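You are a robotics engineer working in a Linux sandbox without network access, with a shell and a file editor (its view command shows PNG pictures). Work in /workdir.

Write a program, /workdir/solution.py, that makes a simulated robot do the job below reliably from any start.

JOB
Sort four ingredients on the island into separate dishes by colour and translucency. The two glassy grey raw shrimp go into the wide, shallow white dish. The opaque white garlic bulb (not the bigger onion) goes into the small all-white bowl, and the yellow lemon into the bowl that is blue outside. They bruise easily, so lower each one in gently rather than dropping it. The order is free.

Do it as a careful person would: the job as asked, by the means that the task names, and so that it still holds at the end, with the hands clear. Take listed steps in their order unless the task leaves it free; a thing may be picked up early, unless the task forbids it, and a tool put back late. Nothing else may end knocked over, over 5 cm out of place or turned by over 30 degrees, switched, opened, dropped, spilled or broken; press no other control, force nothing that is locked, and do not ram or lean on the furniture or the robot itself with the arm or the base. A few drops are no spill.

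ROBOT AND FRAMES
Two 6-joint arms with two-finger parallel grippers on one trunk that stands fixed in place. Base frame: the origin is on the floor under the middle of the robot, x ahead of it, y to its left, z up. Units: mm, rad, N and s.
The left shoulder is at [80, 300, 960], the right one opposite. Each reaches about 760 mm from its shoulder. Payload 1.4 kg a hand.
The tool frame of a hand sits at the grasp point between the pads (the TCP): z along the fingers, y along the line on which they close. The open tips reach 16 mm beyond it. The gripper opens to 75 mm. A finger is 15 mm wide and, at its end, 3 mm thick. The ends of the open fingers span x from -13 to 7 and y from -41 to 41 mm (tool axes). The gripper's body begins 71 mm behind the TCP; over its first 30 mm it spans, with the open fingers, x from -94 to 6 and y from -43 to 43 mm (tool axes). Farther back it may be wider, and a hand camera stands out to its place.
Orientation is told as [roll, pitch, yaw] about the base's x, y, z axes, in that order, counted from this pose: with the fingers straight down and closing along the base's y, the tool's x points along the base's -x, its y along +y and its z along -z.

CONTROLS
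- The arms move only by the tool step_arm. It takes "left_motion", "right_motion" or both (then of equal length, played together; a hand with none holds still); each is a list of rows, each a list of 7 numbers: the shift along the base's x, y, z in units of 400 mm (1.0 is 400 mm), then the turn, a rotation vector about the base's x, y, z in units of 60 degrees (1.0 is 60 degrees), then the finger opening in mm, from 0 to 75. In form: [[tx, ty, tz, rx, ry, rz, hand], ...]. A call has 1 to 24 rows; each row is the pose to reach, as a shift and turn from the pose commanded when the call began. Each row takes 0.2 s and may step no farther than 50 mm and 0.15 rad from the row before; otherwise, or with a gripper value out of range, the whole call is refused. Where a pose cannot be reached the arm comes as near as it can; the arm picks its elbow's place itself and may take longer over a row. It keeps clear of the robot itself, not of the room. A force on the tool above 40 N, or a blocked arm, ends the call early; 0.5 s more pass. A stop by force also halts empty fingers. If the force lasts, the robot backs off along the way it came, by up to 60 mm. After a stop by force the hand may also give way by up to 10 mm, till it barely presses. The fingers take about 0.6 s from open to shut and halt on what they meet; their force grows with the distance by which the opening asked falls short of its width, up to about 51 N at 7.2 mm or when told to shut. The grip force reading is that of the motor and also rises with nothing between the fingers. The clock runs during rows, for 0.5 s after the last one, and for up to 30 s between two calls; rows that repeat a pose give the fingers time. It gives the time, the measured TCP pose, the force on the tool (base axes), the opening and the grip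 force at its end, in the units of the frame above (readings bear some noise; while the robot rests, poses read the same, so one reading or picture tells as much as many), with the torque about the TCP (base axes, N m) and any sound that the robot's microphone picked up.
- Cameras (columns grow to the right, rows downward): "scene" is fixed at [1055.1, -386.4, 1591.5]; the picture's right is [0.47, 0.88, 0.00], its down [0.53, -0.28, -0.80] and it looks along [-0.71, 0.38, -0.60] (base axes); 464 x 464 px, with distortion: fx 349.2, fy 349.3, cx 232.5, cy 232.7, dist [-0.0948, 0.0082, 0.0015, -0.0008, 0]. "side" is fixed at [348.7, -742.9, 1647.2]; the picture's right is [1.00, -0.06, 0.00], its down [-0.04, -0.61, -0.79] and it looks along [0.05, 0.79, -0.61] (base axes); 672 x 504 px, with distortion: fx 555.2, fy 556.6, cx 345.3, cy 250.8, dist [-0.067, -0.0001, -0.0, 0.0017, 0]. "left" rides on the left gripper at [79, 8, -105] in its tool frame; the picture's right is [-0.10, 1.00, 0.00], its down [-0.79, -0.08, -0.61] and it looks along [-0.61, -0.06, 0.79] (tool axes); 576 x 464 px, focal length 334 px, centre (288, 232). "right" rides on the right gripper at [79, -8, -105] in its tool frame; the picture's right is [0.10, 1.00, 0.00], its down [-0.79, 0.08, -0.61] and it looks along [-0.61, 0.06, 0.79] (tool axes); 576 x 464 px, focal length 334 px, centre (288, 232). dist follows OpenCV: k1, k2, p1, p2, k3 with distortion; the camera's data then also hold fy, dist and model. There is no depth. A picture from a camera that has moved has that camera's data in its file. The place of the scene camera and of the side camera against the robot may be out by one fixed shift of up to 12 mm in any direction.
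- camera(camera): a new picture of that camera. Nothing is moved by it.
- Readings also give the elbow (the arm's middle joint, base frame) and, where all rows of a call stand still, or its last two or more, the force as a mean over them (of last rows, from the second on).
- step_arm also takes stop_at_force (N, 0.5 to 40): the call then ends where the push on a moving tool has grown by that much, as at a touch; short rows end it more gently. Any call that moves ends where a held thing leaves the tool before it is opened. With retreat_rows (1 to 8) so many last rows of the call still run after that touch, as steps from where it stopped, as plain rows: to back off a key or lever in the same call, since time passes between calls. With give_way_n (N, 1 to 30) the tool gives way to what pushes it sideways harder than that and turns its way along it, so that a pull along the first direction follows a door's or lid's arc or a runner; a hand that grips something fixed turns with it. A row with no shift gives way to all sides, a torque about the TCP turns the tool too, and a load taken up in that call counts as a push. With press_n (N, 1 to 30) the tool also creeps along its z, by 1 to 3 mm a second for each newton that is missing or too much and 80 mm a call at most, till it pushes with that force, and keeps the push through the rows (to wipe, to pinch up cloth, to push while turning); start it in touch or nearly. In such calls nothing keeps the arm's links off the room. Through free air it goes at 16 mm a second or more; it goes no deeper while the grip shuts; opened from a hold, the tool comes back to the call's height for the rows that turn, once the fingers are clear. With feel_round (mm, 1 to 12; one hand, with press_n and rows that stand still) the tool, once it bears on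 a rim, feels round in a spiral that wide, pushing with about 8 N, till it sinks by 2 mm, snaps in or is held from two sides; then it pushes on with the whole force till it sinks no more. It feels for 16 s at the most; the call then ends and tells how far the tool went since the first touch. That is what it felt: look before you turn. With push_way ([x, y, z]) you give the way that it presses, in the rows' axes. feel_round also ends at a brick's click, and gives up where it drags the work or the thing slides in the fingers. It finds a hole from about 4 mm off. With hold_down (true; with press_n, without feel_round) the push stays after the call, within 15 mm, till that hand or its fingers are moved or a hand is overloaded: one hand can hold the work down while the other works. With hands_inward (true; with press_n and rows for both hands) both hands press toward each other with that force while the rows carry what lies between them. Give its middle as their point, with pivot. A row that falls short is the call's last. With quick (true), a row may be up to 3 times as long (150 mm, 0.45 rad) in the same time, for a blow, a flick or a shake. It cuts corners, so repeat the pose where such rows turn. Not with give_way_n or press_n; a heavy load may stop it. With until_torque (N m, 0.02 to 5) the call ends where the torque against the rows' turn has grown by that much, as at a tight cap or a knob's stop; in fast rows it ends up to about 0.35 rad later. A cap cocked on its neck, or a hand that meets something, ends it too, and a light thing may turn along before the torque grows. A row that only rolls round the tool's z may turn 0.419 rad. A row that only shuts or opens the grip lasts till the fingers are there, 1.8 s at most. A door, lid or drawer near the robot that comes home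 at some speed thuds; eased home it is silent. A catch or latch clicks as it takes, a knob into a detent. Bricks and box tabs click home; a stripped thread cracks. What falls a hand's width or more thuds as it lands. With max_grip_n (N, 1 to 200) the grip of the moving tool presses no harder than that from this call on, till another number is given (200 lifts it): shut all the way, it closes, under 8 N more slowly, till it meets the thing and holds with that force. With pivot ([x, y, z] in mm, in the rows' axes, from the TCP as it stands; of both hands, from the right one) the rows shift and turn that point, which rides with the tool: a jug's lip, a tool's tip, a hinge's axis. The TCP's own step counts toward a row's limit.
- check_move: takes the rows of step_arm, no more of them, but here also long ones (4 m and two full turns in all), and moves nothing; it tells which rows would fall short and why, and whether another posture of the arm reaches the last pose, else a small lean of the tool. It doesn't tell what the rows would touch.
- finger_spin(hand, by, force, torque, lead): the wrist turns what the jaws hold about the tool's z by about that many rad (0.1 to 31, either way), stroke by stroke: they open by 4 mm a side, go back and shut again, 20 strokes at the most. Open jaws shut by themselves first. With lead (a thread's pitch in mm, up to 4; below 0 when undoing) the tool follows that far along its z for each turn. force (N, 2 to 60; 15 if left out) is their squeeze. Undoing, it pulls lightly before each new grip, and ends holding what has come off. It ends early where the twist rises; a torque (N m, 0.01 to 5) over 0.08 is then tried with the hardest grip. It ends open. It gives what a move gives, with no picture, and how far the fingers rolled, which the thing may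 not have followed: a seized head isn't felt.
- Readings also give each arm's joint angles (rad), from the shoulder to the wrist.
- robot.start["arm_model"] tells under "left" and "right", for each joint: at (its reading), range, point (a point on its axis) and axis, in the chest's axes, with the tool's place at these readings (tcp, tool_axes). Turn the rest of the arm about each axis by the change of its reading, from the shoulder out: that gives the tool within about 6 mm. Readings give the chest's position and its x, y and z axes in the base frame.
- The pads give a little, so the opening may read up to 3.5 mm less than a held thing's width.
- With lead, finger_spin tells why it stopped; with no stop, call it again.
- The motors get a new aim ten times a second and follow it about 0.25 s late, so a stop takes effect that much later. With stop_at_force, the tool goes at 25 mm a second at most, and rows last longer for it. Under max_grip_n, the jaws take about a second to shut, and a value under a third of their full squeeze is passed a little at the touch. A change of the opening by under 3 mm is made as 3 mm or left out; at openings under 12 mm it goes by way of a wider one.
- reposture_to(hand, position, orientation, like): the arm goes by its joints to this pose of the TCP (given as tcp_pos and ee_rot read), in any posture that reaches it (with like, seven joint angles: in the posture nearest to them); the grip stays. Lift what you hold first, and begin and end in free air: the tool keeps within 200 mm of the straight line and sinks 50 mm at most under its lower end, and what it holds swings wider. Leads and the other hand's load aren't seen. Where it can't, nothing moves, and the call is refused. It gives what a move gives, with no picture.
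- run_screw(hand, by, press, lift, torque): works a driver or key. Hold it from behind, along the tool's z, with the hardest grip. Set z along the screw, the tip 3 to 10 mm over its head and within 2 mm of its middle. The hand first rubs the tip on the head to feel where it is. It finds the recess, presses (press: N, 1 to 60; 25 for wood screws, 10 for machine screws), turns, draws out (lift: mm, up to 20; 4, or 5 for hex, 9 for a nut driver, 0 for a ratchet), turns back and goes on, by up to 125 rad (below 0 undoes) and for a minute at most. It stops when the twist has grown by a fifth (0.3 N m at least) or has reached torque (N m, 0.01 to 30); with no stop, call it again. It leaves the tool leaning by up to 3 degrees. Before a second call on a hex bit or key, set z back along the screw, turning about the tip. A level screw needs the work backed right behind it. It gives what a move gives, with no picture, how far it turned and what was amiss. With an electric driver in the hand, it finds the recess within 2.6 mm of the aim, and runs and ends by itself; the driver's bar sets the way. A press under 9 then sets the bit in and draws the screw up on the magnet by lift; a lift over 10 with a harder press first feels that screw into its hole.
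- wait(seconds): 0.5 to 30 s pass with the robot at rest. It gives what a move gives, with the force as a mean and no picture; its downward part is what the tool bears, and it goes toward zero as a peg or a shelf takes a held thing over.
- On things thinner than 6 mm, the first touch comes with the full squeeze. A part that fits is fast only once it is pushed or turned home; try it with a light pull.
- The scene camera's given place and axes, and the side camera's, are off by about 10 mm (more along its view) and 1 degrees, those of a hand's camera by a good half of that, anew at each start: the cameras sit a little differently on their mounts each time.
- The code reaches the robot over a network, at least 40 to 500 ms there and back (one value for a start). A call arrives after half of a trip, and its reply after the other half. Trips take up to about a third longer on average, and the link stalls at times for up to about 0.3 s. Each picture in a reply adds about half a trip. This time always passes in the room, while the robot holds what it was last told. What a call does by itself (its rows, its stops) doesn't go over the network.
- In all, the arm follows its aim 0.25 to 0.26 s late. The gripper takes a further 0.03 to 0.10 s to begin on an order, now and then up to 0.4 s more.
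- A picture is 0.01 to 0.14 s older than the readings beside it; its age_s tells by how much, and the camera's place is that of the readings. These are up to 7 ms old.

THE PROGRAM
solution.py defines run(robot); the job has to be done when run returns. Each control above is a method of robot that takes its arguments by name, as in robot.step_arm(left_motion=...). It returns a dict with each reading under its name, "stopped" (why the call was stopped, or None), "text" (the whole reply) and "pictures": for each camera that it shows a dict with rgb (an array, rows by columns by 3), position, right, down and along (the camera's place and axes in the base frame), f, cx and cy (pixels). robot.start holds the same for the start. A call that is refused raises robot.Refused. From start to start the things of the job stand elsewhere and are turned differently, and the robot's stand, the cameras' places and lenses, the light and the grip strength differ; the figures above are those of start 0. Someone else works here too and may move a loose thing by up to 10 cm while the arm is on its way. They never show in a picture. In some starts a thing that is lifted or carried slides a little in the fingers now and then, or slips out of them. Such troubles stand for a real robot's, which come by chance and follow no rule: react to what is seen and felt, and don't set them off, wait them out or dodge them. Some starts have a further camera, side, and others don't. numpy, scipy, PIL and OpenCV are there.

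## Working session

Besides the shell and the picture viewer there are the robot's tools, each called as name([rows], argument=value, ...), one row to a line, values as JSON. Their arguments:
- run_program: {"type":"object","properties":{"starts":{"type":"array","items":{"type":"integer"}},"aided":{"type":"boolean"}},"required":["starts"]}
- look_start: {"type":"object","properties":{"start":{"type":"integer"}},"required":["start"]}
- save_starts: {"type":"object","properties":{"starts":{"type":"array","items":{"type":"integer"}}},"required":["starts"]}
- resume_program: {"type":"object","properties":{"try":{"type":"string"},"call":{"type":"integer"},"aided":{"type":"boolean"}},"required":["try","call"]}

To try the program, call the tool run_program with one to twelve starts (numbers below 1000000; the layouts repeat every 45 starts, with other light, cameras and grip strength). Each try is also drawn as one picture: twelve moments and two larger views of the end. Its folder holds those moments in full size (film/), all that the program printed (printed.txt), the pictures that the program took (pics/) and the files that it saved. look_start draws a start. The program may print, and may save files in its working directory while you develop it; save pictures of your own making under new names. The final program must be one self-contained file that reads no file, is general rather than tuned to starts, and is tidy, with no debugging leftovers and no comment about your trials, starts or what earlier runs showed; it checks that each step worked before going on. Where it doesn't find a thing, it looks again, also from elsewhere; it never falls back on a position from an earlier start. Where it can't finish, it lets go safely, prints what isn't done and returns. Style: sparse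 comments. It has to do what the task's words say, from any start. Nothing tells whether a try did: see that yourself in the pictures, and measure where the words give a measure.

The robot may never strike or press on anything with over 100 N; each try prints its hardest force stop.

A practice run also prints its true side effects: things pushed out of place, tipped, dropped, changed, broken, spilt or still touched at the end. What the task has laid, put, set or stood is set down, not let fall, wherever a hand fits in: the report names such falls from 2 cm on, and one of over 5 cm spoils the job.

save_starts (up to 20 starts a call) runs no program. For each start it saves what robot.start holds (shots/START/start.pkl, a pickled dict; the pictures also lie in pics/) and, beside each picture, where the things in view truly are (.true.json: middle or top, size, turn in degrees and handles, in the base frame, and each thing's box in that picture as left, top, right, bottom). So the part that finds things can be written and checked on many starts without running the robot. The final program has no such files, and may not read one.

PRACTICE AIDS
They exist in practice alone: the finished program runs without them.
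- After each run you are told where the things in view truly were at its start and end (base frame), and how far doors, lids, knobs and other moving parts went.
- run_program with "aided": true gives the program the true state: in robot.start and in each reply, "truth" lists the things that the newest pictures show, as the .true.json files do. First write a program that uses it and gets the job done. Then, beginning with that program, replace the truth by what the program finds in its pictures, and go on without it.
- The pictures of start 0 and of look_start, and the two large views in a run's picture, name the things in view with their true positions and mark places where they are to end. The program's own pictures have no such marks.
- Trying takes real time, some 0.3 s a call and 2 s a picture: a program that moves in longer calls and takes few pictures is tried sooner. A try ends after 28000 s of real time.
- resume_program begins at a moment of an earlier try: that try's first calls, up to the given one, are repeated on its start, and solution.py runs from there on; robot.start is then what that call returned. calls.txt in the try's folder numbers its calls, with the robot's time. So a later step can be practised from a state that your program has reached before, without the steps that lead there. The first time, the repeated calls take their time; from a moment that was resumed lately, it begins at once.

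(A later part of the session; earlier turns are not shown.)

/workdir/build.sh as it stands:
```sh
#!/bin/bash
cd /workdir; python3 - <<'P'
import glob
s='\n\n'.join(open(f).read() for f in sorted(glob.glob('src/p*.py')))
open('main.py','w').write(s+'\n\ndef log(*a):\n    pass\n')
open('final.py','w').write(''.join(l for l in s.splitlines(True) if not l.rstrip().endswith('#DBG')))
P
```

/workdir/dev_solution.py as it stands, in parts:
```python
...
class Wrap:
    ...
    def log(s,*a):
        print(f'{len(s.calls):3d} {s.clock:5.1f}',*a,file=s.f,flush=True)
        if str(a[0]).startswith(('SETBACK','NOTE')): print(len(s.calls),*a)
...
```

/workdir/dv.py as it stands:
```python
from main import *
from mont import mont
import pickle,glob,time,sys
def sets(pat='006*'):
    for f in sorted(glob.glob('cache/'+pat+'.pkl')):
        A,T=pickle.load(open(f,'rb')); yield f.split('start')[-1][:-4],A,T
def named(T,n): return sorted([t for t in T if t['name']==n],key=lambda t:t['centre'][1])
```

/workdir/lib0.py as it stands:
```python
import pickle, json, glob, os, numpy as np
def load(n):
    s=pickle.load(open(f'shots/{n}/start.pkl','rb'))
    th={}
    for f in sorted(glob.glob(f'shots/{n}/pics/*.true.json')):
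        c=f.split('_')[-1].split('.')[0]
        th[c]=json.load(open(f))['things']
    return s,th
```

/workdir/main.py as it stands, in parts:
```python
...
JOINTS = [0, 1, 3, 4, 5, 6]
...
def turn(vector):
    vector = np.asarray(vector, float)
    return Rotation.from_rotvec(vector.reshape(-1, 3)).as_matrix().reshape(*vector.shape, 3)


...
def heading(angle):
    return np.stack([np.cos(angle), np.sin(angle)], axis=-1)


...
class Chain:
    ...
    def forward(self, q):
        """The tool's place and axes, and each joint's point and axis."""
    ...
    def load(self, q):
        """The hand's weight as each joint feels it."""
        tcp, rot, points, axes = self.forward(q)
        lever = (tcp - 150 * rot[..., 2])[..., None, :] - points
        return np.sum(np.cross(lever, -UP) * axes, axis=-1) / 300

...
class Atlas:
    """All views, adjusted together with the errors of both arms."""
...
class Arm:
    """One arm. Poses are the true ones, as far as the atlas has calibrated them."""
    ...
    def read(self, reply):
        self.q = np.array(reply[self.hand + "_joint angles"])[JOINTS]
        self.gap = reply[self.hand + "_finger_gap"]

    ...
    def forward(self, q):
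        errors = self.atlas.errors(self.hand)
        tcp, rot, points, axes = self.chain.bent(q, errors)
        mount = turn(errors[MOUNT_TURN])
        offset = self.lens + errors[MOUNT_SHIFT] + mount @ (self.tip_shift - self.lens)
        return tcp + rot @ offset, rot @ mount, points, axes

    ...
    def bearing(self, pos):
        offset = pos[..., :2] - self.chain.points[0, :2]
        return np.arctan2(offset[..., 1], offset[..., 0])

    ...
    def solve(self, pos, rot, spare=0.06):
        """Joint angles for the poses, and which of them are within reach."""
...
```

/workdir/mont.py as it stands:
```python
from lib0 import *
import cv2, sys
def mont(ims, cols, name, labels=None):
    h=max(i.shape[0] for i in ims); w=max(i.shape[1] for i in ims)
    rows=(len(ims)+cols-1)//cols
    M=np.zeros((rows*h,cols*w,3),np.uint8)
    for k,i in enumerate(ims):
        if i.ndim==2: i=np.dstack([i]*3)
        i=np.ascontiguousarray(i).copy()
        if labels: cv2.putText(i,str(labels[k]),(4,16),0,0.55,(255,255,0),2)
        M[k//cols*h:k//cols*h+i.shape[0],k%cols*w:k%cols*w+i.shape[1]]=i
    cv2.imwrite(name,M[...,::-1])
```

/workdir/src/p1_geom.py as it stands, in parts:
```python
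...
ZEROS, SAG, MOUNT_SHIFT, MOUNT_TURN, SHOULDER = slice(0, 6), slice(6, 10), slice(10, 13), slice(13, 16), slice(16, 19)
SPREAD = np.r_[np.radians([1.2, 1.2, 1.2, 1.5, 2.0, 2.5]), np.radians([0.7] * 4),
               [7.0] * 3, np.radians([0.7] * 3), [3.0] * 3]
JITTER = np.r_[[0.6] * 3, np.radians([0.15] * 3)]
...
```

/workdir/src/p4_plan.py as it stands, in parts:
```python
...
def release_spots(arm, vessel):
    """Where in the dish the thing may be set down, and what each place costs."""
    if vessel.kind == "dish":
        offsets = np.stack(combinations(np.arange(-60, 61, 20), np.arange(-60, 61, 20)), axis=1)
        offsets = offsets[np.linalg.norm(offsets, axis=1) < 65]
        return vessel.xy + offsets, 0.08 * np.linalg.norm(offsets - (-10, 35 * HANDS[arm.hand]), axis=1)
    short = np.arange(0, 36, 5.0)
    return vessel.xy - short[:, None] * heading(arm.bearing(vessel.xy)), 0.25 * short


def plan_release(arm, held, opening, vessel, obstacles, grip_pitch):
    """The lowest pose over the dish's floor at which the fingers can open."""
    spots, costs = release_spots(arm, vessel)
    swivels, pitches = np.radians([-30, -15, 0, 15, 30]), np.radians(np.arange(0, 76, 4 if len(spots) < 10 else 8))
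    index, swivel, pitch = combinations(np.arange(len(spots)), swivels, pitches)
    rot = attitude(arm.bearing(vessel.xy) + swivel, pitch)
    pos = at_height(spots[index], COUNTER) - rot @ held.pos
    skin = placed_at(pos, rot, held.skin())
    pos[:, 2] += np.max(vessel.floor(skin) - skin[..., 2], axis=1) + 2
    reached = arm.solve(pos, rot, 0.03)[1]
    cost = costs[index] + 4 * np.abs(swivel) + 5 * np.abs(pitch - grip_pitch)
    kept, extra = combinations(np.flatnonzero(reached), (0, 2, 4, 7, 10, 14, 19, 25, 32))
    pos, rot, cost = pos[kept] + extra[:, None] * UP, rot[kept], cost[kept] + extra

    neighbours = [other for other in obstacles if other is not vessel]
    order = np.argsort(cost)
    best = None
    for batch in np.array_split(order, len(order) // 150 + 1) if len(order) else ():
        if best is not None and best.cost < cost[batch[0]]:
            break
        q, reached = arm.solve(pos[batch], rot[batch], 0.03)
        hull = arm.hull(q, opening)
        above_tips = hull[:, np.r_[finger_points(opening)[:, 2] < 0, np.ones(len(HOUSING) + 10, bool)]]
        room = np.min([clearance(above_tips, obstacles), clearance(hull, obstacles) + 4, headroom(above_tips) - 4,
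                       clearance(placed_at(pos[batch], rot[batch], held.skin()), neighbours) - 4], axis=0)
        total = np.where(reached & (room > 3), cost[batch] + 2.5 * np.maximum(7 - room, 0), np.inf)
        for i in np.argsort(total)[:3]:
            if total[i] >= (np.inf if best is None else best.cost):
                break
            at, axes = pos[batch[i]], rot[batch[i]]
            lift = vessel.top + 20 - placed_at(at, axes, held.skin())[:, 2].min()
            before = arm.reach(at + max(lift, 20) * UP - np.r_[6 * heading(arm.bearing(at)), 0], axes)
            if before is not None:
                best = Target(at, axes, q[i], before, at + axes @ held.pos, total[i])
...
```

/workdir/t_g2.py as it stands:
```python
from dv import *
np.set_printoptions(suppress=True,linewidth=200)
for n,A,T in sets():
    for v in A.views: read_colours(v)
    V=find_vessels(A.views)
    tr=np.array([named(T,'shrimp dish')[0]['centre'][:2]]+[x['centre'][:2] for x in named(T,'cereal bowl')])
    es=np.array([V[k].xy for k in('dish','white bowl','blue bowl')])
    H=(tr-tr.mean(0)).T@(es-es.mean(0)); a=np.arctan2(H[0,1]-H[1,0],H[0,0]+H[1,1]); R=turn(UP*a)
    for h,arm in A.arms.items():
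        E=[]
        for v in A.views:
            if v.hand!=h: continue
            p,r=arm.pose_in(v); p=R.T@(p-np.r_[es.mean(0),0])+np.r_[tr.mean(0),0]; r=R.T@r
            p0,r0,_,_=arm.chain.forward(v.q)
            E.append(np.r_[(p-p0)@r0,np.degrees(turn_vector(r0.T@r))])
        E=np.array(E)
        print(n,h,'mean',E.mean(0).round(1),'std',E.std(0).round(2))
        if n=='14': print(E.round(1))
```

```bash
cd /workdir && sed -i 's/\[7.0\] \* 3, np.radians(\[0.7\] \* 3), \[3.0\] \* 3\]/[7.0] * 3, np.radians([0.7] * 3), [10.0] * 3]/; s/np.radians(\[1.2, 1.2, 1.2, 1.5, 2.0, 2.5\])/np.radians([0.7, 0.7, 0.9, 2.0, 2.0, 2.5])/' src/p1_geom.py && ./build.sh && python3 t_reg.py && python3 t_g2.py | grep mean
```

```text
runs/006_start14 t 4.1 7.0 n 1954 med 0.11 out 0.002 jit 0.66
    left tip+mount [-0.  -3.2 -1.8] [-0.2 -0.3  0.1] dq [-0.2 -0.1 -0.1 -4.  -0.7  0.3  0.1 -0.   0.1  0. ] base [-12.8   1.4  -0.8] [0.5 0.6 0.7]
    right tip+mount [ 4.1  0.1 -1. ] [-0.3 -0.3 -0.3] dq [-0.8 -0.2  0.1  1.5 -1.5 -3.4  0.2  0.1  0.1  0. ] base [12.8 -1.4 -1.3] [0.4 0.9 0.5]
runs/006_start17 t 3.2 5.4 n 2106 med 0.13 out 0.001 jit 0.72
    left tip+mount [-0.6  0.6 -3.3] [0.3 0.1 0.3] dq [-0.1 -0.2  0.5 -0.1  0.3 -2.3  0.2  0.3  0.1  0. ] base [-2.1  0.7 -0.9] [0.6 1.1 0.7]
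    right tip+mount [-0.1  3.8  0.9] [0.2 0.2 0.3] dq [-0.3 -0.5  0.2  1.5 -0.1  4.4  0.2  0.1  0.1 -0. ] base [ 2.1 -0.7 -0.2] [0.6 1.2 0.4]
runs/006_start22 t 3.4 6.1 n 2264 med 0.11 out 0.003 jit 0.76
    left tip+mount [-2.5 -0.9 -2.9] [ 0.1 -0.2  0.2] dq [ 0.3 -0.4  0.4 -3.   0.4 -1.3  0.2  0.3  0.1  0. ] base [-5.5 -3.3 -1.9] [0.6 1.  1.5]
    right tip+mount [-0.4 -0.9  1.4] [-0.3 -0.2 -0.2] dq [ 0.  -0.6 -0.1  0.8  1.3 -2.6  0.3 -0.1  0.1  0. ] base [ 5.5  3.3 -2.9] [0.3 1.  0.3]
runs/006_start3 t 3.9 6.7 n 1637 med 0.14 out 0.005 jit 0.95
    left tip+mount [ 0.5 -1.7 -0.1] [ 0.2 -0.6 -0.1] dq [-0.2  0.1  0.5  2.2 -0.6  0.3  0.1  0.4  0.1  0.1] base [8.3 0.7 1.1] [0.5 1.5 0.9]
    right tip+mount [-0.7  3.8 -0.7] [-0.1 -0.1  0.1] dq [ 0.2 -0.3  0.1 -1.6  1.9  1.5  0.3  0.1  0.1 -0. ] base [-8.3 -0.7  0.8] [0.3 1.3 0.7]
runs/006_start35 t 3.9 6.0 n 1929 med 0.12 out 0.002 jit 0.74
    left tip+mount [ 0.7 -0.5  0.3] [ 0.2  0.1 -0. ] dq [ 0.  -0.3 -0.  -1.6 -0.8  0.9  0.2  0.   0.1 -0.1] base [-10.9  -0.2   1.5] [0.8 1.1 0.4]
    right tip+mount [ 0.9 -0.3  0. ] [-0.5 -0.4 -0. ] dq [-0.5 -0.3  0.4  4.3  1.9 -0.5  0.3  0.2  0.2  0.1] base [10.9  0.2 -1.2] [0.4 1.4 0.6]
runs/006_start37 t 3.2 5.1 n 2014 med 0.1 out 0.0 jit 0.67
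    left tip+mount [ 0.7 -0.   2.1] [ 0.2 -0.  -0.2] dq [ 0.5 -0.3  0.  -0.   1.4  2.   0.2  0.   0.1  0. ] base [-3.8 -2.3  1.4] [0.5 0.7 0.3]
    right tip+mount [ 2.3  4.4 -2.8] [ 0.6 -0.4 -0.5] dq [ 0.3 -0.1  0.6  1.2  2.7 -4.2  0.1  0.3  0.1  0. ] base [ 3.8  2.3 -0.8] [0.7 1.1 0.5]
runs/006_start41 t 2.8 4.8 n 1919 med 0.13 out 0.002 jit 0.72
    left tip+mount [ 0.2 -1.1 -1.6] [ 0.1  0.2 -0.1] dq [-0.2 -0.3  0.3 -0.2 -1.2  2.   0.2  0.2  0.  -0. ] base [-0.1  0.8 -0.4] [0.6 0.8 0.8]
    right tip+mount [-1.2  2.6  2.3] [-0.1 -0.2 -0.5] dq [-0.2 -0.1  0.2  1.4  0.5 -4.4  0.1  0.2  0.1  0. ] base [ 0.1 -0.8  2.3] [0.5 1.  0.6]
runs/006_start5 t 3.0 5.1 n 2086 med 0.14 out 0.003 jit 0.99
    left tip+mount [ 0.1 -2.3 -2.5] [ 0.6 -0.7 -0.1] dq [-0.4 -0.3  0.7  3.8 -1.5  2.3  0.3  0.4  0.2  0.1] base [ 7.3 -0.2 -5.7] [0.5 1.3 1. ]
    right tip+mount [-2.1 -0.1 -6.5] [-0.   0.  -0.2] dq [ 0.  -0.3  0.9 -0.1  1.3 -0.7  0.2  0.5  0.1  0. ] base [-7.3  0.2 -3.7] [0.4 1.3 0.4]
runs/006_start56 t 3.8 6.0 n 1992 med 0.11 out 0.002 jit 0.76
    left tip+mount [-0.4 -4.5 -0.4] [-0.3  0.  -0.1] dq [-0.4 -0.2  0.1 -0.2 -0.2  1.6  0.3  0.2  0.1 -0. ] base [-1.9  2.2  0.2] [0.6 1.1 1.3]
    right tip+mount [ 2.1 -1.8 -6.4] [-0.6  0.2  0.1] dq [-0.5 -0.2  0.3 -0.8 -1.6  3.7  0.3  0.1  0.1 -0. ] base [ 1.9 -2.2 -2.8] [0.4 1.  0.4]
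runs/006_start6 t 3.1 5.2 n 2088 med 0.14 out 0.0 jit 0.76
    left tip+mount [ 1.6 -0.4 -5.6] [-0.  -0.3  0.2] dq [-0.2 -0.2  0.7  3.2  1.4 -1.1  0.2  0.4  0.1  0. ] base [ 4.4 -1.4 -5. ] [0.4 0.9 0.6]
    right tip+mount [ 1.7  1.6 -2.7] [-0.  -0.6 -0.2] dq [ 0.1 -0.4  0.5  0.5 -0.1 -1.1  0.3  0.3  0.1  0.1] base [-4.4  1.4 -2. ] [0.7 1.  0.4]
14 left mean [ 1.5 -3.4 -7.6  1.3 -4.1 -0.8] std [1.63 5.1  1.24 0.38 0.17 0.15]
14 right mean [ 5.3 -0.7  1.  -1.3  1.6 -3.2] std [0.49 2.2  0.75 0.23 0.1  0.16]
17 left mean [ 1.3  3.   0.7 -0.   0.6  2.8] std [0.57 1.01 0.29 0.23 0.11 0.15]
17 right mean [5.  1.7 0.2 0.7 1.6 5.1] std [0.27 1.13 0.23 0.15 0.09 0.14]
22 left mean [ 1.7 -5.  -4.2  0.2 -2.8  1. ] std [0.88 3.72 1.35 0.34 0.09 0.13]
22 right mean [ 2.1 -1.   1.   0.8 -0.2 -3.4] std [0.76 1.04 0.27 0.06 0.2  0.11]
3 left mean [ 5.   3.   2.8 -0.   2.6 -0.2] std [1.12 2.53 0.73 0.48 0.08 0.19]
3 right mean [ 1.6  3.9 -4.2  1.3 -2.1  1.6] std [0.44 2.81 0.7  0.24 0.2  0.14]
35 left mean [ 5.9 -0.9 -5.7  1.1 -1.4 -1.5] std [0.81 3.21 0.65 0.24 0.09 0.11]
35 right mean [ 6.5 -7.3  3.6  2.4  3.8 -1. ] std [1.75 3.92 1.06 0.45 0.37 0.24]
37 left mean [ 0.7  2.4 -0.4 -0.8 -0.6 -1.4] std [0.97 1.21 0.38 0.11 0.17 0.11]
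37 right mean [ 4.8  0.5  1.2  3.6  1.  -4.9] std [2.14 1.47 1.15 0.23 0.3  0.16]
41 left mean [ 5.6 -0.2 -1.7  1.   0.6 -2.6] std [0.98 0.94 0.28 0.17 0.1  0.13]
41 right mean [ 5.7 -0.9 -0.   0.7  1.4 -5.1] std [0.38 0.83 0.44 0.28 0.12 0.14]
5 left mean [ 6.9  3.1  6.5  0.7  4.1 -2.5] std [1.67 4.53 0.68 0.58 0.08 0.24]
5 right mean [ 2.   1.8  1.4  1.4  0.7 -1.1] std [1.25 0.9  0.65 0.21 0.18 0.17]
56 left mean [ 4.4 -1.4 -1.  -0.3  0.2 -2.1] std [0.79 1.18 0.5  0.26 0.09 0.14]
56 right mean [ 4.2  2.  -2.2 -2.   0.2  4.3] std [0.67 1.14 0.3  0.13 0.11 0.12]
6 left mean [ 7.4  5.7  3.8 -2.3  3.4  1.9] std [1.24 3.59 0.92 0.38 0.25 0.2 ]
6 right mean [ 5.5  0.4 -0.6  0.2  0.4 -1.1] std [0.31 0.86 0.4  0.26 0.09 0.16]
```

```bash
cd /workdir && python3 - <<'E'
s=open('src/p4_plan.py').read()
s=s.replace('''    short = np.arange(0, 36, 5.0)
    return vessel.xy - short[:, None] * heading(arm.bearing(vessel.xy)), 0.25 * short''','''    short = np.arange(-15, 31, 5.0)
    return vessel.xy - short[:, None] * heading(arm.bearing(vessel.xy)), 0.1 * np.abs(short)''')
s=s.replace("4 if len(spots) < 10 else 8","8 if vessel.kind == \"dish\" else 3")
s=s.replace('''    cost = costs[index] + 4 * np.abs(swivel) + 5 * np.abs(pitch - grip_pitch)
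''','''    height = (pos + rot @ held.pos)[:, 2]
    cost = costs[index] + height - height.min() + 4 * np.abs(swivel) + 5 * np.abs(pitch - grip_pitch)
''')
s=s.replace("reached & (room > 3), cost[batch] + 2.5 * np.maximum(7 - room, 0)","reached & (room > 2.5), cost[batch] + 2.0 * np.maximum(6 - room, 0)")
open('src/p4_plan.py','w').write(s)
E
./build.sh; python3 t_plan.py | grep -v grip
```

```text
14 shrimp right [ 458. -156.  916.] 96
  release 535 [500.9 -38.8 935.9] [-20.  -40.   13.9] [  0. -16.  32.] 1.4 t 0.1 0.23
14 shrimp left [419. 188. 916.] 119
  release 541 [496.3  31.7 938.7] [-20.  40.  18.] [  0. -24. -33.] 6.0 t 0.08 0.21
14 garlic right [ 455. -327.  931.] 0
  release 553 [ 626.2 -234.2  941.4] [ 0.   0.  31.4] [  0. -30.   7.] 1.2 t 0.07 0.18
14 lemon left [561. 183. 938.] 12
  release 713 [758.1 223.1 981.3] [-24.8   2.7  72.3] [  0. -69.  -6.] 41.0 t 0.07 0.34
22 shrimp right [ 363. -204.  916.] 115
  release 545 [520.8 -93.9 936.5] [-40.  -40.   14.1] [  0. -16.  25.] 3.0 t 0.09 0.22
22 shrimp left [528. 276. 916.] -155
  release 604 [530.9 -26.  938.5] [-20.   40.   17.5] [ -0. -32. -36.] 5.5 t 0.08 0.24
22 garlic right [ 497. -393.  931.] 0
  release 527 [ 599.  -270.7  941.4] [ 0.   0.  31.4] [  0. -33.   3.] 0.6 t 0.15 0.15
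22 lemon left [399. 293. 938.] 5
  release 619 [705.  210.4 950. ] [14.9 -2.1 41.7] [  0. -51.  -8.] 7.2 t 0.06 0.2
41 shrimp left [591.  82. 916.] 79
  release 603 [510.6 -86.4 936.2] [ 0.  40.  14.4] [  0. -40. -45.] 0.9 t 0.17 0.23
41 shrimp right [ 505. -379.  916.] 180
  release 464 [ 479.5 -182.   936.2] [-20.  -40.   14.1] [ 0. -8. 21.] 1.1 t 0.08 0.16
41 garlic right [ 494. -520.  931.] 0
  release 606 [ 673.4 -464.4  941.3] [14.5 -3.9 31.7] [  0. -45. -15.] 4.4 t 0.07 0.17
41 lemon left [448. 208. 938.] 141
  release 715 [734.1  53.6 981.8] [-9.4  3.4 72.9] [  0. -69. -20.] 38.3 t 0.06 0.56
```

run_program(starts=[17], aided=true)

```text
start 17: the program ran to its end; ended at 213 s after 144 calls; force stops 0; side effects: none; picture: runs/007_start17/film.png
truly, at the start (base frame, mm): garlic bulb middle [451.0, -197.0, 936.0], turned 128.0 degrees; cereal bowl middle [626.0, -171.0, 944.0], turned 30.0 degrees; lemon middle [521.0, 419.0, 938.0], turned 13.0 degrees; cereal bowl middle [725.0, 263.0, 944.0], turned 75.0 degrees; peeled shrimp middle [437.0, -110.0, 916.0], turned -64.0 degrees; shrimp dish middle [451.0, 100.0, 932.0], turned 85.0 degrees; peeled shrimp middle [506.0, 339.0, 916.0], turned 81.0 degrees; lid middle [460.0, -450.0, 1004.0], turned 90.0 degrees; paprika jar middle [460.0, -450.0, 960.0], turned 90.0 degrees; pepper mill middle [430.0, -600.0, 1000.0], turned 90.0 degrees; salt shaker middle [480.0, -520.0, 954.0], turned 90.0 degrees; lid middle [490.0, -380.0, 1004.0], turned 90.0 degrees; oregano jar middle [490.0, -380.0, 960.0], turned 90.0 degrees; hot sauce bottle middle [450.0, -700.0, 1001.0], turned 90.0 degrees; lid middle [450.0, -700.0, 1087.0], turned 90.0 degrees
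truly, at the end (base frame, mm): garlic bulb middle [636.0, -169.0, 944.0], turned 125.0 degrees; cereal bowl middle [626.0, -171.0, 944.0], turned 30.0 degrees; lemon middle [744.0, 257.0, 949.0], turned -7.0 degrees; cereal bowl middle [725.0, 263.0, 944.0], turned 75.0 degrees; peeled shrimp middle [433.0, 60.0, 921.0], turned -79.0 degrees; shrimp dish middle [451.0, 100.0, 932.0], turned 85.0 degrees; peeled shrimp middle [435.0, 140.0, 921.0], turned 2.0 degrees; lid middle [460.0, -450.0, 1004.0], turned 90.0 degrees; lid middle [490.0, -380.0, 1004.0], turned 90.0 degrees; paprika jar middle [460.0, -450.0, 960.0], turned 90.0 degrees; oregano jar middle [490.0, -380.0, 960.0], turned 90.0 degrees; salt shaker middle [480.0, -520.0, 954.0], turned 90.0 degrees; pepper mill middle [430.0, -600.0, 1000.0], turned 90.0 degrees; lid middle [450.0, -700.0, 1087.0], turned 90.0 degrees; hot sauce bottle middle [450.0, -700.0, 1001.0], turned 90.0 degrees
truly, parts that move: heat dial turns from 0 (shut) to 180 (open) degrees: 0 at the start, 0 to 0 on the way, 0 at the end; kitchen timer's dial turns from 0 (shut) to 355 (open) degrees: 0 at the start, 0 to 0 on the way, 0 at the end
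```

View /workdir/runs/007_start17/film.png

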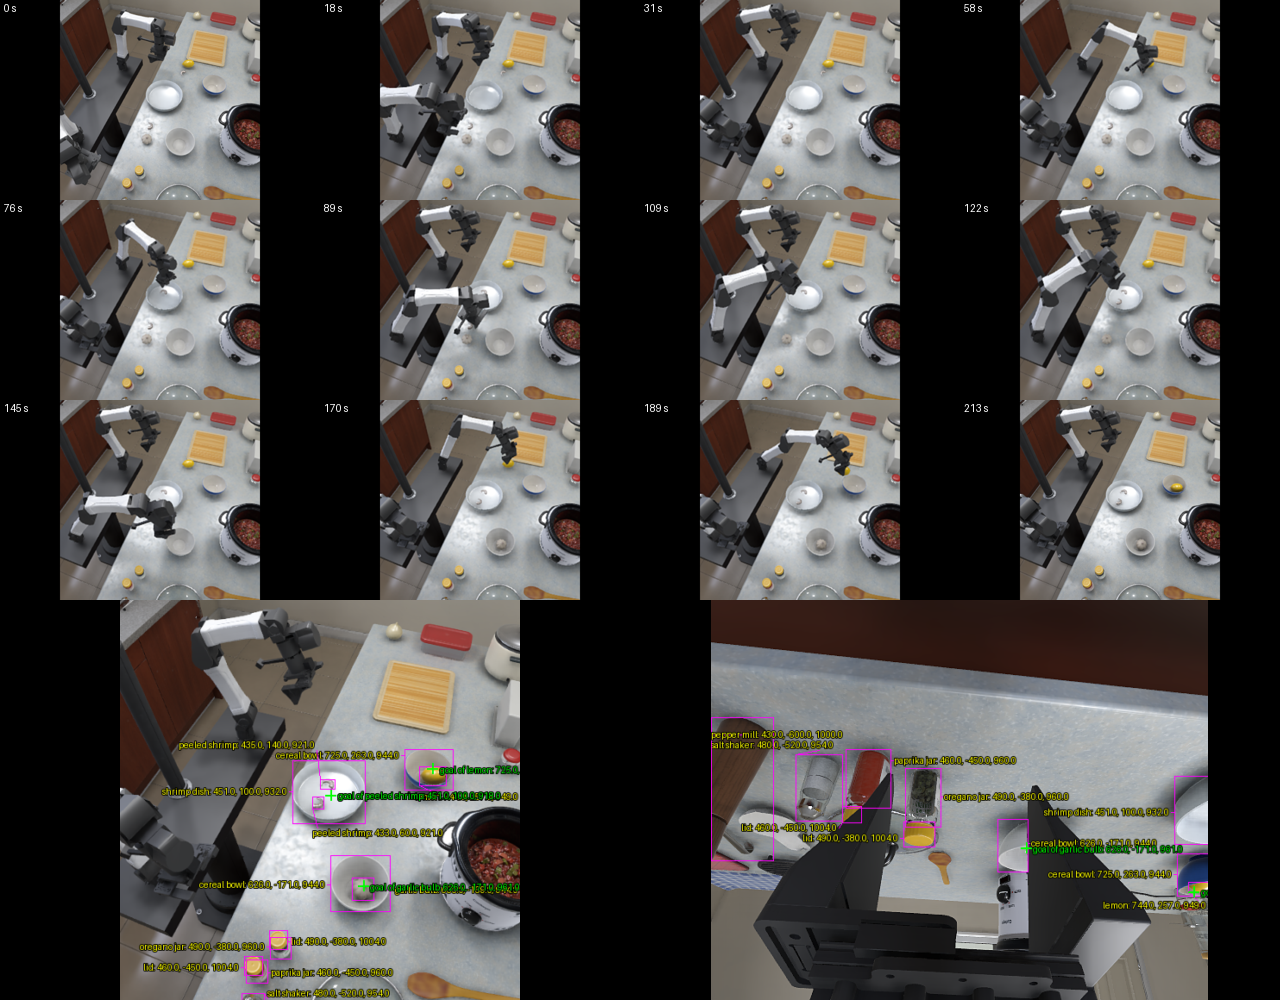

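```bash
cd /workdir && tail -n +22 runs/007_start17/log.txt | cut -c1-170
```

```text
 29  30.7   drive r 11 [ 259.3 -340.5 1081.2] miss [-0.7 -0.5  1.2] F [2.9, 0.8, 3.4] gap 75.0 0.0 
 29  30.7 shrimp [([504.0, 344.0], 0.89), ([436.0, -108.0], 0.85)]
 29  30.7 garlic [([446.0, -195.0], 0.89)]
 29  30.7 lemon [([521.0, 422.0], 0.92)]
 29  30.7 vessels {'white bowl': ([625.0, -168.2], 0.89), 'dish': ([449.5, 102.0], 0.81), 'blue bowl': ([718.7, 265.5], 0.67)} jars [[458.0, -446.0], [488.0, -377.0]]
 29  30.7 == shrimp left [504. 344. 916.]
 29  30.7   grip [494.3 343.5 928.5] [ -0. -10.  64.] 6.3
 30  45.4   drive l 10 [ 489.   341.6 1040.7] miss [-4.1  0.7  0.7] F [-11.0, -0.4, -6.9] gap 75.0 0.2 
 31  45.4   spot shrimp [([-0.7, -1.4, 0.0], 11, 1, 0.85)]
 31  45.4   grip [495.3 345.6 928.9] [  0. -20.  55.] 6.8
 32  48.0   drive l 3 [493.6 340.9 967.2] miss [ 1.4 -0.1  6.7] F [2.0, 1.1, 3.3] gap 75.0 0.0 
 33  48.0   spot shrimp [([-0.6, -0.1, 0.0], -2, 1, 0.83), ([144.2, 159.1, 0.0], 112, 0, 0.63)]
 33  48.0   grip [494.8 345.7 928.9] [  0. -20.  54.] 5.1
 34  50.4   drive l 1 [492.  340.9 959.7] miss [ 0.4 -0.3 -0.8] F [5.4, 1.0, 2.6] gap 48.0 0.1 
 35  51.9   drive l 4 [495.  344.  939.3] miss [ 0.6 -0.7  3.5] F [4.3, -0.9, 2.6] gap 48.0 0.1 
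 36  52.9   drive l 1 [493.9 344.5 936.2] miss [-0.5 -0.3  0.3] F [1.8, -0.2, 1.3] gap 48.0 0.1 
 37  54.0   drive l 2 [494.8 344.7 929.8] miss [-0.  -1.   0.8] F [5.1, -1.1, 2.3] gap 48.0 0.0 
 38  54.9   drive l 1 [494.4 345.  929.2] miss [-0.5 -0.8  0.3] F [-0.7, -1.0, 1.1] gap 48.0 0.1 
 39  58.3   drive l 3 [494.7 345.5 928.1] miss [-0.2 -0.2 -0.8] F [-3.7, -0.2, 0.0] gap 17.5 2.8 
 40  59.8   drive l 4 [489.8 343.1 951. ] miss [-1.7  1.8 -9.5] F [-1.1, 0.0, -3.3] gap 17.5 2.4 
 41  63.6   drive l 15 [ 379.3  138.6 1030. ] miss [ 1.1  0.3 -2. ] F [5.2, -2.0, 3.6] gap 17.4 2.8 
 42  63.6   rim dish [-0.4  2.3] 0.63
 42  63.6   release [430.5 152.7 935.4] [-20.   40.   13.9] [  0. -24. -27.] 1.2
 43  66.1   drive l 4 [422.9 154.  989.6] miss [-2.  -0.9  0.2] F [-5.1, 2.0, -2.7] gap 17.4 2.4 
 44  67.0   drive l 1 [425.  154.4 989.6] miss [ 0.1 -0.5  0.2] F [-4.8, 0.9, -1.9] gap 17.4 2.8 
 45  67.0   rim dish [-2.3 -2.9] 0.63
 46  69.7   drive l 6 [431.5 151.7 948.6] miss [ 0.9 -0.8  5.3] F [1.1, -0.2, 2.6] gap 17.4 1.6 
 47  70.7   drive l 1 [431.4 152.1 945. ] miss [ 0.9 -0.3  1.6] F [-1.6, 0.3, 0.7] gap 17.4 3.0 
 48  71.6   drive l 1 [430.3 152.2 942.3] miss [-0.2 -0.3 -1.1] F [0.8, -0.9, 1.3] gap 17.4 2.3 
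 49  73.0   drive l 3 [430.4 152.1 934.8] miss [-0.3 -0.2 -0.5] F [2.6, -2.0, 2.2] gap 17.4 2.8 
 50  74.5   drive l 3 [430.4 152.2 934.3] miss [-0.4 -0.2 -1. ] F [0.4, 0.0, 0.9] gap 29.4 0.1 
 51  76.5   drive l 6 [427.  155.3 976.9] miss [  1.9   0.7 -12.4] F [3.1, -2.5, -0.6] gap 29.4 0.1 
 52  78.2   drive l 5 [ 386.3  131.8 1098.5] miss [ 1.7 -1.5 -6.5] F [1.2, 1.2, -3.2] gap 75.0 0.1 
 53  78.2   spot shrimp [([2.2, -0.4, -0.9], 9, 1, 0.91)]
 53  78.2 == shrimp right [ 436. -108.  916.]
 54  81.7   drive l 10 [ 261.5  341.4 1080.3] miss [1.5 1.4 0.3] F [2.8, -1.4, 4.4] gap 75.0 0.0 
 54  81.7   grip [ 442.5 -118.2  928.5] [  0. -10.  73.] 5.5
 55  85.2   drive r 13 [ 441.3 -123.2 1043.6] miss [-0.3 -2.3  3.6] F [-8.9, -4.6, -5.6] gap 75.0 0.0 
 56  85.2   spot shrimp [([-1.3, -1.9, 0.0], 4, 1, 0.85)]
 56  85.2   grip [ 441.9 -119.7  928.5] [  0. -10.  77.] 6.2
 57  88.8   drive r 3 [ 440.9 -125.1  966.8] miss [-0.3 -2.7  6.5] F [-0.7, 0.8, 2.7] gap 75.0 0.0 
 58  88.8   spot shrimp [([0.7, -1.0, 0.0], -2, 0, 0.83)]
 58  88.8   grip [ 442.1 -121.   928.5] [ -0. -10.  74.] 5.9
 59  91.3   drive r 1 [ 441.1 -124.8  962.7] miss [-0.2 -1.1  2.4] F [1.7, 1.4, 1.1] gap 48.0 0.1 
 60  92.3   drive r 1 [ 440.1 -124.2  961.4] miss [-1.2 -0.5  1.1] F [-5.5, -3.5, -2.7] gap 48.0 0.1 
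 61  93.2   drive r 1 [ 440.6 -124.   959.9] miss [-0.8 -0.3 -0.4] F [-4.8, -2.0, -2.1] gap 48.0 0.1 
 62  94.8   drive r 4 [ 444.6 -120.8  940.2] miss [2.3 0.6 4.8] F [-0.4, -0.9, 1.9] gap 48.0 0.1 
 63  95.7   drive r 1 [ 442.4 -121.9  933.2] miss [ 0.1 -0.5 -2.3] F [1.9, 1.2, 2.0] gap 48.0 0.2 
 64  96.6   drive r 1 [ 441.8 -121.7  932.7] miss [-0.5 -0.3 -2.8] F [0.0, -0.9, 0.5] gap 48.0 0.1 
 65  97.6   drive r 1 [ 441.7 -121.1  932.7] miss [-0.5  0.4 -2.8] F [4.5, 2.7, 1.1] gap 48.0 0.1 
 66  98.7   drive r 2 [ 442.5 -121.   926.9] miss [ 0.4 -0.  -1.6] F [5.0, 2.7, 1.8] gap 48.0 0.2 
 67  99.6   drive r 1 [ 442.3 -121.1  926.9] miss [ 0.2 -0.1 -1.6] F [1.1, 0.3, -0.1] gap 48.0 0.1 
 68 100.7   drive r 1 [ 442.5 -120.8  927.4] miss [ 0.4  0.2 -1.1] F [-6.2, -3.3, -1.8] gap 48.0 0.1 
 69 104.0   drive r 3 [ 441.3 -120.6  926.1] miss [-0.8  0.4 -2.3] F [2.5, -0.4, 0.2] gap 18.3 6.3 
 70 105.5   drive r 4 [ 439.7 -122.8  957.6] miss [-1.6  0.8 -2.7] F [-4.6, -3.2, -3.4] gap 18.3 6.0 
 71 108.6   drive r 11 [ 393.6   42.  1023.9] miss [ 2.3 -1.8 -8.1] F [-1.0, -2.6, -2.2] gap 18.3 5.7 
 72 108.6   rim dish [ 1. -2.] 0.76
 72 108.6   release [428.6  46.2 934.6] [-20.  -40.   15.8] [  0. -16.  46.] 5.0
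 73 111.2   drive r 3 [422.7  42.2 990.2] miss [-1.5  0.1  1.7] F [-5.7, -4.3, -2.0] gap 18.3 5.4 
 74 112.1   drive r 1 [423.7  41.9 990.1] miss [-0.5 -0.2  1.5] F [-5.9, -5.2, -3.5] gap 18.3 5.1 
 75 112.1   rim dish [-0.  0.] 0.69
 76 114.9   drive r 6 [427.9  46.1 945.6] miss [-0.2  0.1  3. ] F [4.6, 5.2, 2.8] gap 18.3 5.3 
 77 115.8   drive r 1 [428.1  45.8 942.9] miss [ 0.1 -0.1  0.3] F [-0.9, -0.3, 0.9] gap 18.3 5.6 
 78 117.1   drive r 3 [427.5  45.3 933. ] miss [-0.9 -1.  -1.5] F [-8.7, -8.9, -3.5] gap 18.3 5.4 
 79 118.7   drive r 3 [428.5  46.2 932.1] miss [ 0.1 -0.1 -2.4] F [3.6, 3.8, 3.8] gap 30.2 0.0 
 80 120.6   drive r 6 [424.8  42.3 977.9] miss [  0.8   0.2 -10.5] F [8.3, 7.4, 4.4] gap 30.2 0.0 
 81 122.4   drive r 5 [ 401.6   46.3 1099.9] miss [ 2.5 -2.9 -5.1] F [6.1, 6.6, 5.7] gap 74.8 0.0 
 82 122.4   spot shrimp []
 82 122.4 == garlic right [ 446. -195.  931.]
 82 122.4   grip [ 443.7 -195.8  931.4] [  0. -20.  15.] 2.3
 83 126.0   drive r 10 [ 437.8 -196.2 1036.9] miss [ 2.8  2.  -3.1] F [0.8, 0.8, -0.4] gap 74.8 0.0 
 84 126.0   spot garlic [([-0.9, -0.7, 0.0], 0, 1, 0.92)]
 84 126.0   grip [ 442.8 -196.5  931.4] [  0. -20.  15.] 2.3
 85 127.9   drive r 2 [ 436.  -197.4  980.5] miss [ 1.9  1.5 -2.2] F [6.3, 2.3, 2.6] gap 74.8 0.0 
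 86 127.9   spot garlic [([-1.4, -0.6, 0.0], 0, 0, 0.87)]
 86 127.9   grip [ 441.4 -197.2  931.4] [  0. -20.  15.] 2.3
 87 129.8   drive r 1 [ 433.2 -198.2  979.8] miss [ 0.5  1.3 -2.9] F [5.7, 2.5, 1.4] gap 74.8 0.1 
 88 130.7   drive r 1 [ 433.3 -199.2  982.3] miss [ 0.5  0.3 -0.3] F [5.5, 2.3, 1.8] gap 74.8 0.1 
 89 132.6   drive r 6 [ 440.2 -198.7  946.5] miss [-0.6 -1.3  8.2] F [-0.3, 0.4, 1.4] gap 74.8 0.0 
 90 133.6   drive r 1 [ 440.5 -197.8  938.6] miss [-0.2 -0.4  0.3] F [-2.0, 0.3, 0.7] gap 74.8 0.0 
 91 134.7   drive r 2 [ 441.6 -197.5  933.1] miss [ 0.1 -0.3  1.6] F [0.5, -0.2, 3.2] gap 74.8 0.2 
 92 135.6   drive r 1 [ 440.7 -196.9  928.9] miss [-0.8  0.3 -2.5] F [-2.2, -0.3, 0.1] gap 74.8 0.2 
 93 136.6   drive r 1 [ 440.6 -196.7  928.9] miss [-0.8  0.5 -2.5] F [-2.2, 0.0, -0.4] gap 74.8 0.2 
 94 137.5   drive r 1 [ 441.2 -198.2  929.9] miss [-0.3 -1.  -1.5] F [-3.3, -0.4, -2.0] gap 74.8 0.0 
 95 140.2   drive r 3 [ 442.1 -198.1  930. ] miss [ 0.7 -0.9 -1.4] F [-1.2, -0.6, 0.3] gap 54.7 14.9 
 96 142.2   drive r 6 [ 432.2 -199.9  972.2] miss [ -0.5  -0.3 -10.4] F [0.1, -0.3, -2.5] gap 54.7 15.2 
 97 144.8   drive r 9 [ 544.4 -185.4 1057.4] miss [-2.6  0.9  0.4] F [-12.0, -2.0, -8.8] gap 54.7 15.2 
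 98 144.8   rim white bowl [-1.9 -1.4] 0.88
 98 144.8   release [ 621.  -170.1  940.3] [ 0.   0.  31.7] [ -0. -33.  13.] 2.7
 99 147.6   drive r 5 [ 611.1 -170.  1019.4] miss [-4.1  1.4  2.1] F [-5.8, -1.7, -1.9] gap 54.7 15.2 
100 148.7   drive r 1 [ 615.6 -170.1 1016.7] miss [ 0.5  1.4 -0.6] F [-13.6, -1.8, -6.0] gap 54.7 14.7 
101 148.7   rim white bowl [-0.7  0. ] 0.69
102 151.9   drive r 9 [ 621.8 -169.6  950.5] miss [ 0.9  0.7 -1.8] F [-11.6, -2.4, -3.2] gap 54.7 14.5 
103 152.8   drive r 1 [ 621.6 -169.7  949.3] miss [ 0.7  0.6 -2.9] F [8.7, 3.0, 2.8] gap 54.7 15.0 
104 153.8   drive r 1 [ 620.5 -171.1  951. ] miss [-0.4 -0.7 -1.3] F [5.0, 1.6, 0.5] gap 54.7 15.4 
105 154.7   drive r 1 [ 621.3 -170.9  955.6] miss [ 0.4 -0.6  3.4] F [-7.6, -1.0, -2.3] gap 54.7 15.0 
106 156.1   drive r 3 [ 620.8 -170.8  944.3] miss [-0.1 -0.5  3.6] F [-14.9, -2.6, -4.9] gap 54.7 15.5 
107 157.4   drive r 3 [ 621.3 -170.7  945.3] miss [ 0.3 -0.4  4.6] F [-3.5, -1.1, -0.8] gap 63.7 0.1 
108 159.7   drive r 8 [ 617.9 -173.8 1016.4] miss [ 2.9 -2.2 -1.2] F [8.6, 2.3, 4.3] gap 63.7 0.1 
109 161.3   drive r 4 [ 554.  -187.2 1101.4] miss [-0.2 -1.8 -3.6] F [9.9, 2.9, 7.2] gap 74.8 0.1 
110 161.3   spot garlic [([4.0, 1.1, -6.7], 2, 0, 0.8)]
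110 161.3 == lemon left [521. 422. 938.]
111 165.3   drive r 12 [ 262.5 -339.9 1081.4] miss [2.5 0.1 1.4] F [3.7, 1.0, 3.2] gap 74.8 0.1 
111 165.3   grip [517.8 420.7 938.7] [ -0. -30.  15.] 0.6
112 167.9   drive l 9 [ 501.1  412.3 1041.4] miss [-3.  -4.7  1.4] F [-1.2, 0.4, 0.0] gap 75.0 0.2 
113 167.9   spot lemon [([-0.2, -0.7, 0.0], -4, 1, 0.93)]
113 167.9   grip [517.5 420.2 938.7] [ -0. -30.  11.] 1.3
114 169.9   drive l 2 [503.7 416.7 984.2] miss [ 0.1 -0.8 -7.6] F [6.5, -0.5, 2.8] gap 75.0 0.0 
115 169.9   spot lemon [([-1.6, 0.6, 0.0], 1, 1, 0.91)]
115 169.9   grip [515.9 420.7 938.7] [  0. -30.  12.] 0.9
116 171.7   drive l 1 [502.5 417.2 986.4] miss [ 0.5 -0.7 -5.5] F [7.7, 2.3, 2.2] gap 75.0 0.0 
117 172.6   drive l 1 [501.6 417.3 987.5] miss [-0.3 -0.6 -4.4] F [4.6, 1.5, -0.7] gap 75.0 0.0 
118 173.6   drive l 1 [502.  416.9 993.9] miss [ 0.  -0.9  2. ] F [0.9, 0.6, -0.4] gap 75.0 0.1 
119 174.5   drive l 1 [502.2 418.1 993. ] miss [0.3 0.2 1.2] F [3.9, 1.1, 1.4] gap 75.0 0.0 
120 176.7   drive l 7 [514.6 421.5 959.6] miss [ 0.   1.  14.1] F [0.4, 0.2, 2.4] gap 75.0 0.0 
121 177.6   drive l 1 [514.6 420.5 945.6] miss [ 0.1 -0.1  0.1] F [0.5, -0.2, 0.7] gap 75.0 0.1 
122 178.7   drive l 2 [516.2 420.9 940.6] miss [0.4 0.1 1.9] F [0.6, 0.0, 2.4] gap 75.0 0.0 
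123 179.7   drive l 1 [516.1 420.8 936.5] miss [ 0.2  0.1 -2.2] F [0.5, 0.8, 1.0] gap 75.0 0.0 
124 180.7   drive l 1 [515.2 422.  935.9] miss [-0.6  1.2 -2.9] F [4.8, 1.9, 1.7] gap 75.0 0.1 
125 181.7   drive l 1 [515.6 420.6 935.9] miss [-0.3 -0.1 -2.9] F [0.1, 1.5, -0.7] gap 75.0 0.0 
126 184.2   drive l 3 [515.7 420.3 935.9] miss [-0.2 -0.5 -2.9] F [-0.1, 0.3, 0.0] gap 55.0 12.1 
127 186.1   drive l 6 [497.7 416.5 974. ] miss [ -4.2  -1.4 -17.8] F [0.6, 0.3, -3.3] gap 55.0 11.5 
128 189.3   drive l 12 [ 634.8  271.3 1054. ] miss [-4.   1.6 -3. ] F [7.4, -0.1, 2.8] gap 54.7 11.0 
129 189.3   rim blue bowl [ 3.2 -1.6] 0.73
129 189.3   release [734.6 263.2 956.3] [15.  -0.8 50.4] [  0. -57.  -3.] 16.5
130 192.9   drive l 6 [ 722.4  264.6 1022.6] miss [-6.3  1.1 -0.7] F [0.3, 0.6, 1.4] gap 54.7 10.5 
131 193.9   drive l 1 [ 726.9  264.4 1017.5] miss [-1.7  0.9 -5.8] F [0.1, -0.1, 0.8] gap 54.7 11.3 
132 194.9   drive l 1 [ 729.3  264.7 1021.4] miss [ 0.7  1.2 -1.9] F [0.4, -0.4, -0.9] gap 54.7 11.3 
133 195.8   drive l 1 [ 730.5  263.9 1023.6] miss [1.9 0.3 0.3] F [8.0, 0.7, 1.8] gap 54.7 10.9 
134 195.8   rim blue bowl not seen 0.0
135 198.9   drive l 8 [735.2 261.1 968.5] miss [ 1.  -2.1  2. ] F [-15.5, 0.8, -4.5] gap 54.7 10.8 
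136 199.8   drive l 1 [735.5 263.5 968.1] miss [1.3 0.3 1.7] F [-2.4, 0.0, -0.3] gap 54.7 11.0 
137 200.8   drive l 1 [733.9 262.7 963.1] miss [-0.3 -0.5 -3.3] F [-16.9, 0.5, -4.8] gap 54.7 10.6 
138 201.7   drive l 1 [734.2 263.1 965.3] miss [-0.  -0.2 -1.1] F [-4.6, -0.3, -1.5] gap 54.7 11.1 
139 203.1   drive l 3 [734.2 262.8 960.8] miss [-0.5 -0.4  4.5] F [2.6, 0.2, -0.2] gap 54.7 10.7 
140 204.6   drive l 3 [734.4 261.8 960.3] miss [-0.2 -1.4  4. ] F [-6.1, 0.6, -1.1] gap 63.8 0.1 
141 206.8   drive l 7 [ 732.2  263.6 1018.7] miss [ 3.6  0.1 -4.6] F [13.8, -0.1, 3.7] gap 63.8 0.1 
142 208.6   drive l 4 [ 653.   268.5 1101.5] miss [ 1.   0.8 -3.5] F [-8.2, -0.1, -4.4] gap 74.8 0.0 
143 208.6   spot lemon []
144 213.1   drive l 15 [ 263.4  339.6 1081.1] miss [ 3.4 -0.4  1.1] F [1.7, -1.5, 3.9] gap 74.8 0.1 
```

```bash
cd /workdir && cat > pv.py <<'E'
import sys,pickle,glob
from mont import *
d=sorted(glob.glob('runs/*_start'+sys.argv[1]))[-1] if not sys.argv[1].startswith('runs') else sys.argv[1]
L=pickle.load(open(d+'/log.pkl','rb'))
C=[(i+1,list(r['pictures'].values())[0]['rgb']) for i,(n,k,r) in enumerate(L['calls']) if n=='camera']
if len(sys.argv)>2 and '-' in sys.argv[2]:
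    a,b=map(int,sys.argv[2].split('-')); C=[c for c in C if a<=c[0]<=b]
elif len(sys.argv)>2: C=[c for c in C if c[0] in map(int,sys.argv[2].split(','))]
sc=1 if len(C)<=6 else 0.7 if len(C)<=12 else 0.55
mont([cv2.resize(c[1],None,fx=sc,fy=sc,interpolation=cv2.INTER_AREA) for c in C],3 if len(C)<=6 else 4 if len(C)<=12 else 5,'view/a.png',[c[0] for c in C])
E
python3 pv.py 17 30-150
```

```text
(no output)
```

View /workdir/view/a.png

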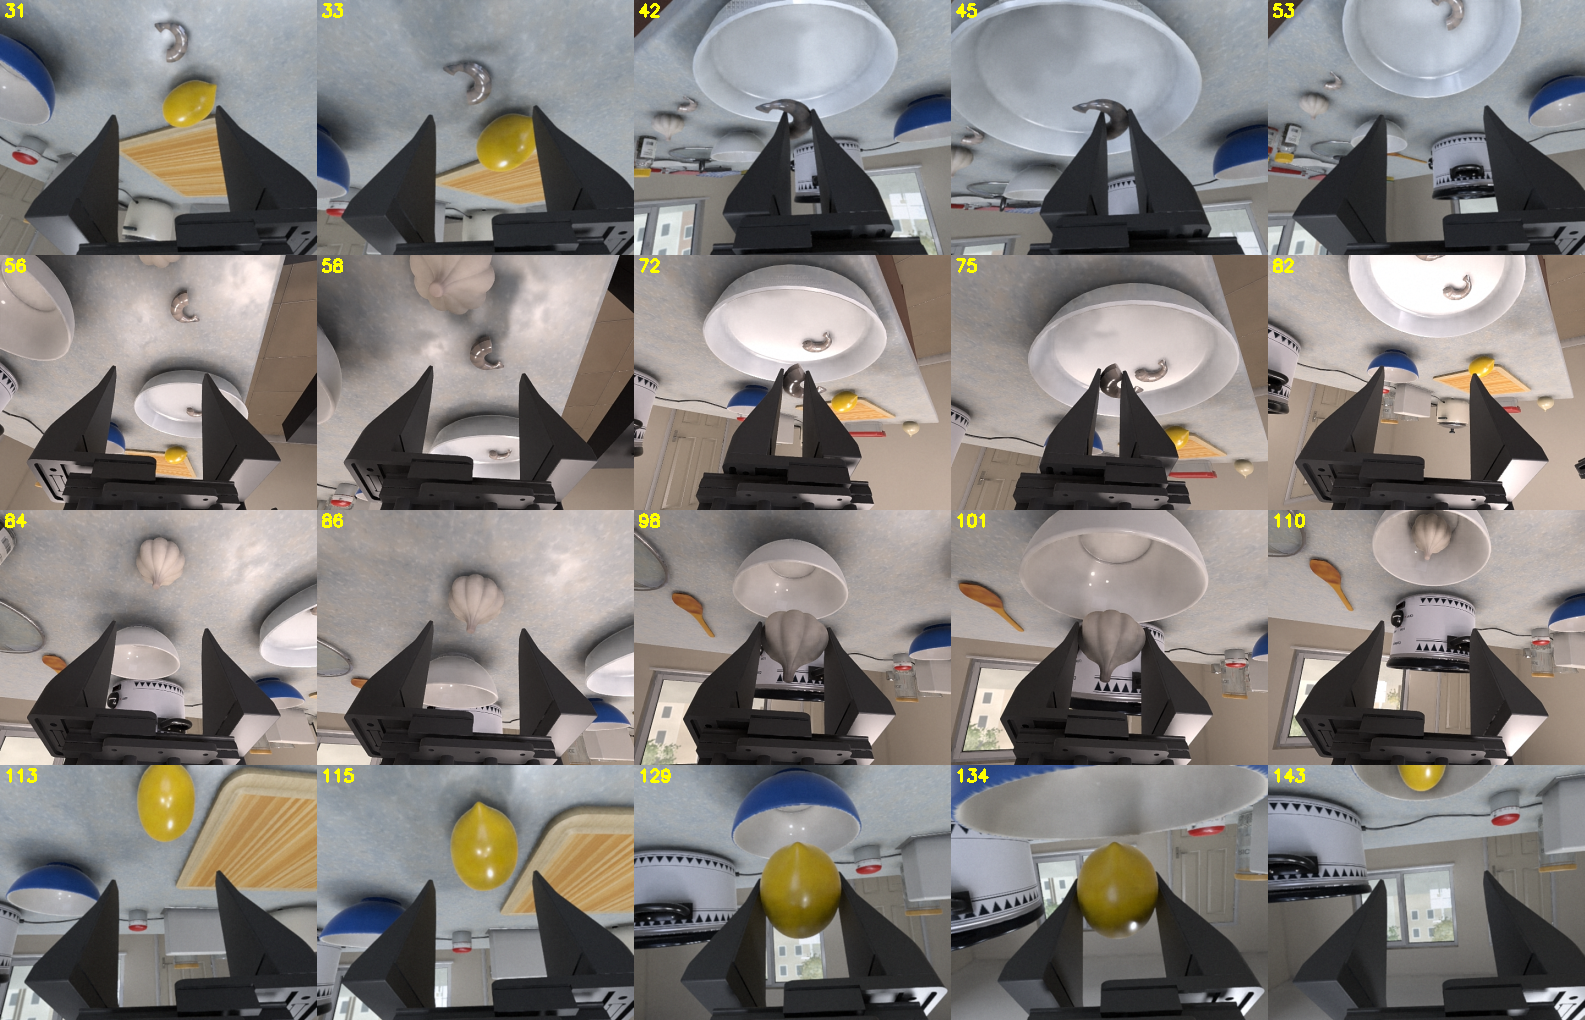

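```bash
cd /workdir && cat > t_fr.py <<'E'
from main import *
import pickle,sys,glob
np.set_printoptions(suppress=True,linewidth=200)
d=sorted(glob.glob('runs/*_start'+sys.argv[1]))[-1]
L=pickle.load(open(d+'/log.pkl','rb')); s=L['start']
h=sys.argv[2]
arm=Arm(s,h,Atlas()); arm.chain.low[2]-=0.15
p,R=arm.chain.forward(arm.q)[:2]; qs=arm.q.copy(); qm=arm.q.copy()
for i,(n,k,r) in enumerate(L['calls']):
    if n=='step_arm' and h+'_motion' in k:
        row=np.array(k[h+'_motion'][-1]); p=p+row[:3]*400; R=turn(row[3:6]*np.radians(60))@R
        q=arm.solve(p[None],R[None],0)[0][0]; m=np.array(r[h+'_joint angles'])[JOINTS]
        print(i+1,len(k[h+'_motion']),'cmd',np.round((q-qs)*1000).astype(int),'moved',np.round((m-qm)*1000).astype(int),'err',np.round((m-q)*1000).astype(int))
        qs,qm=q,m
    elif n=='step_arm':
        m=np.array(r[h+'_joint angles'])[JOINTS]
        if abs(m-qm).max()>0.0005: print(i+1,'   creep',np.round((m-qm)*1000).astype(int)); qm=m
E
python3 t_fr.py 17 left | awk '{$1=$1};1' | column -t | cut -c1-200 | tr -s ' ' | head -90
```

```text
bash: column: command not found
```

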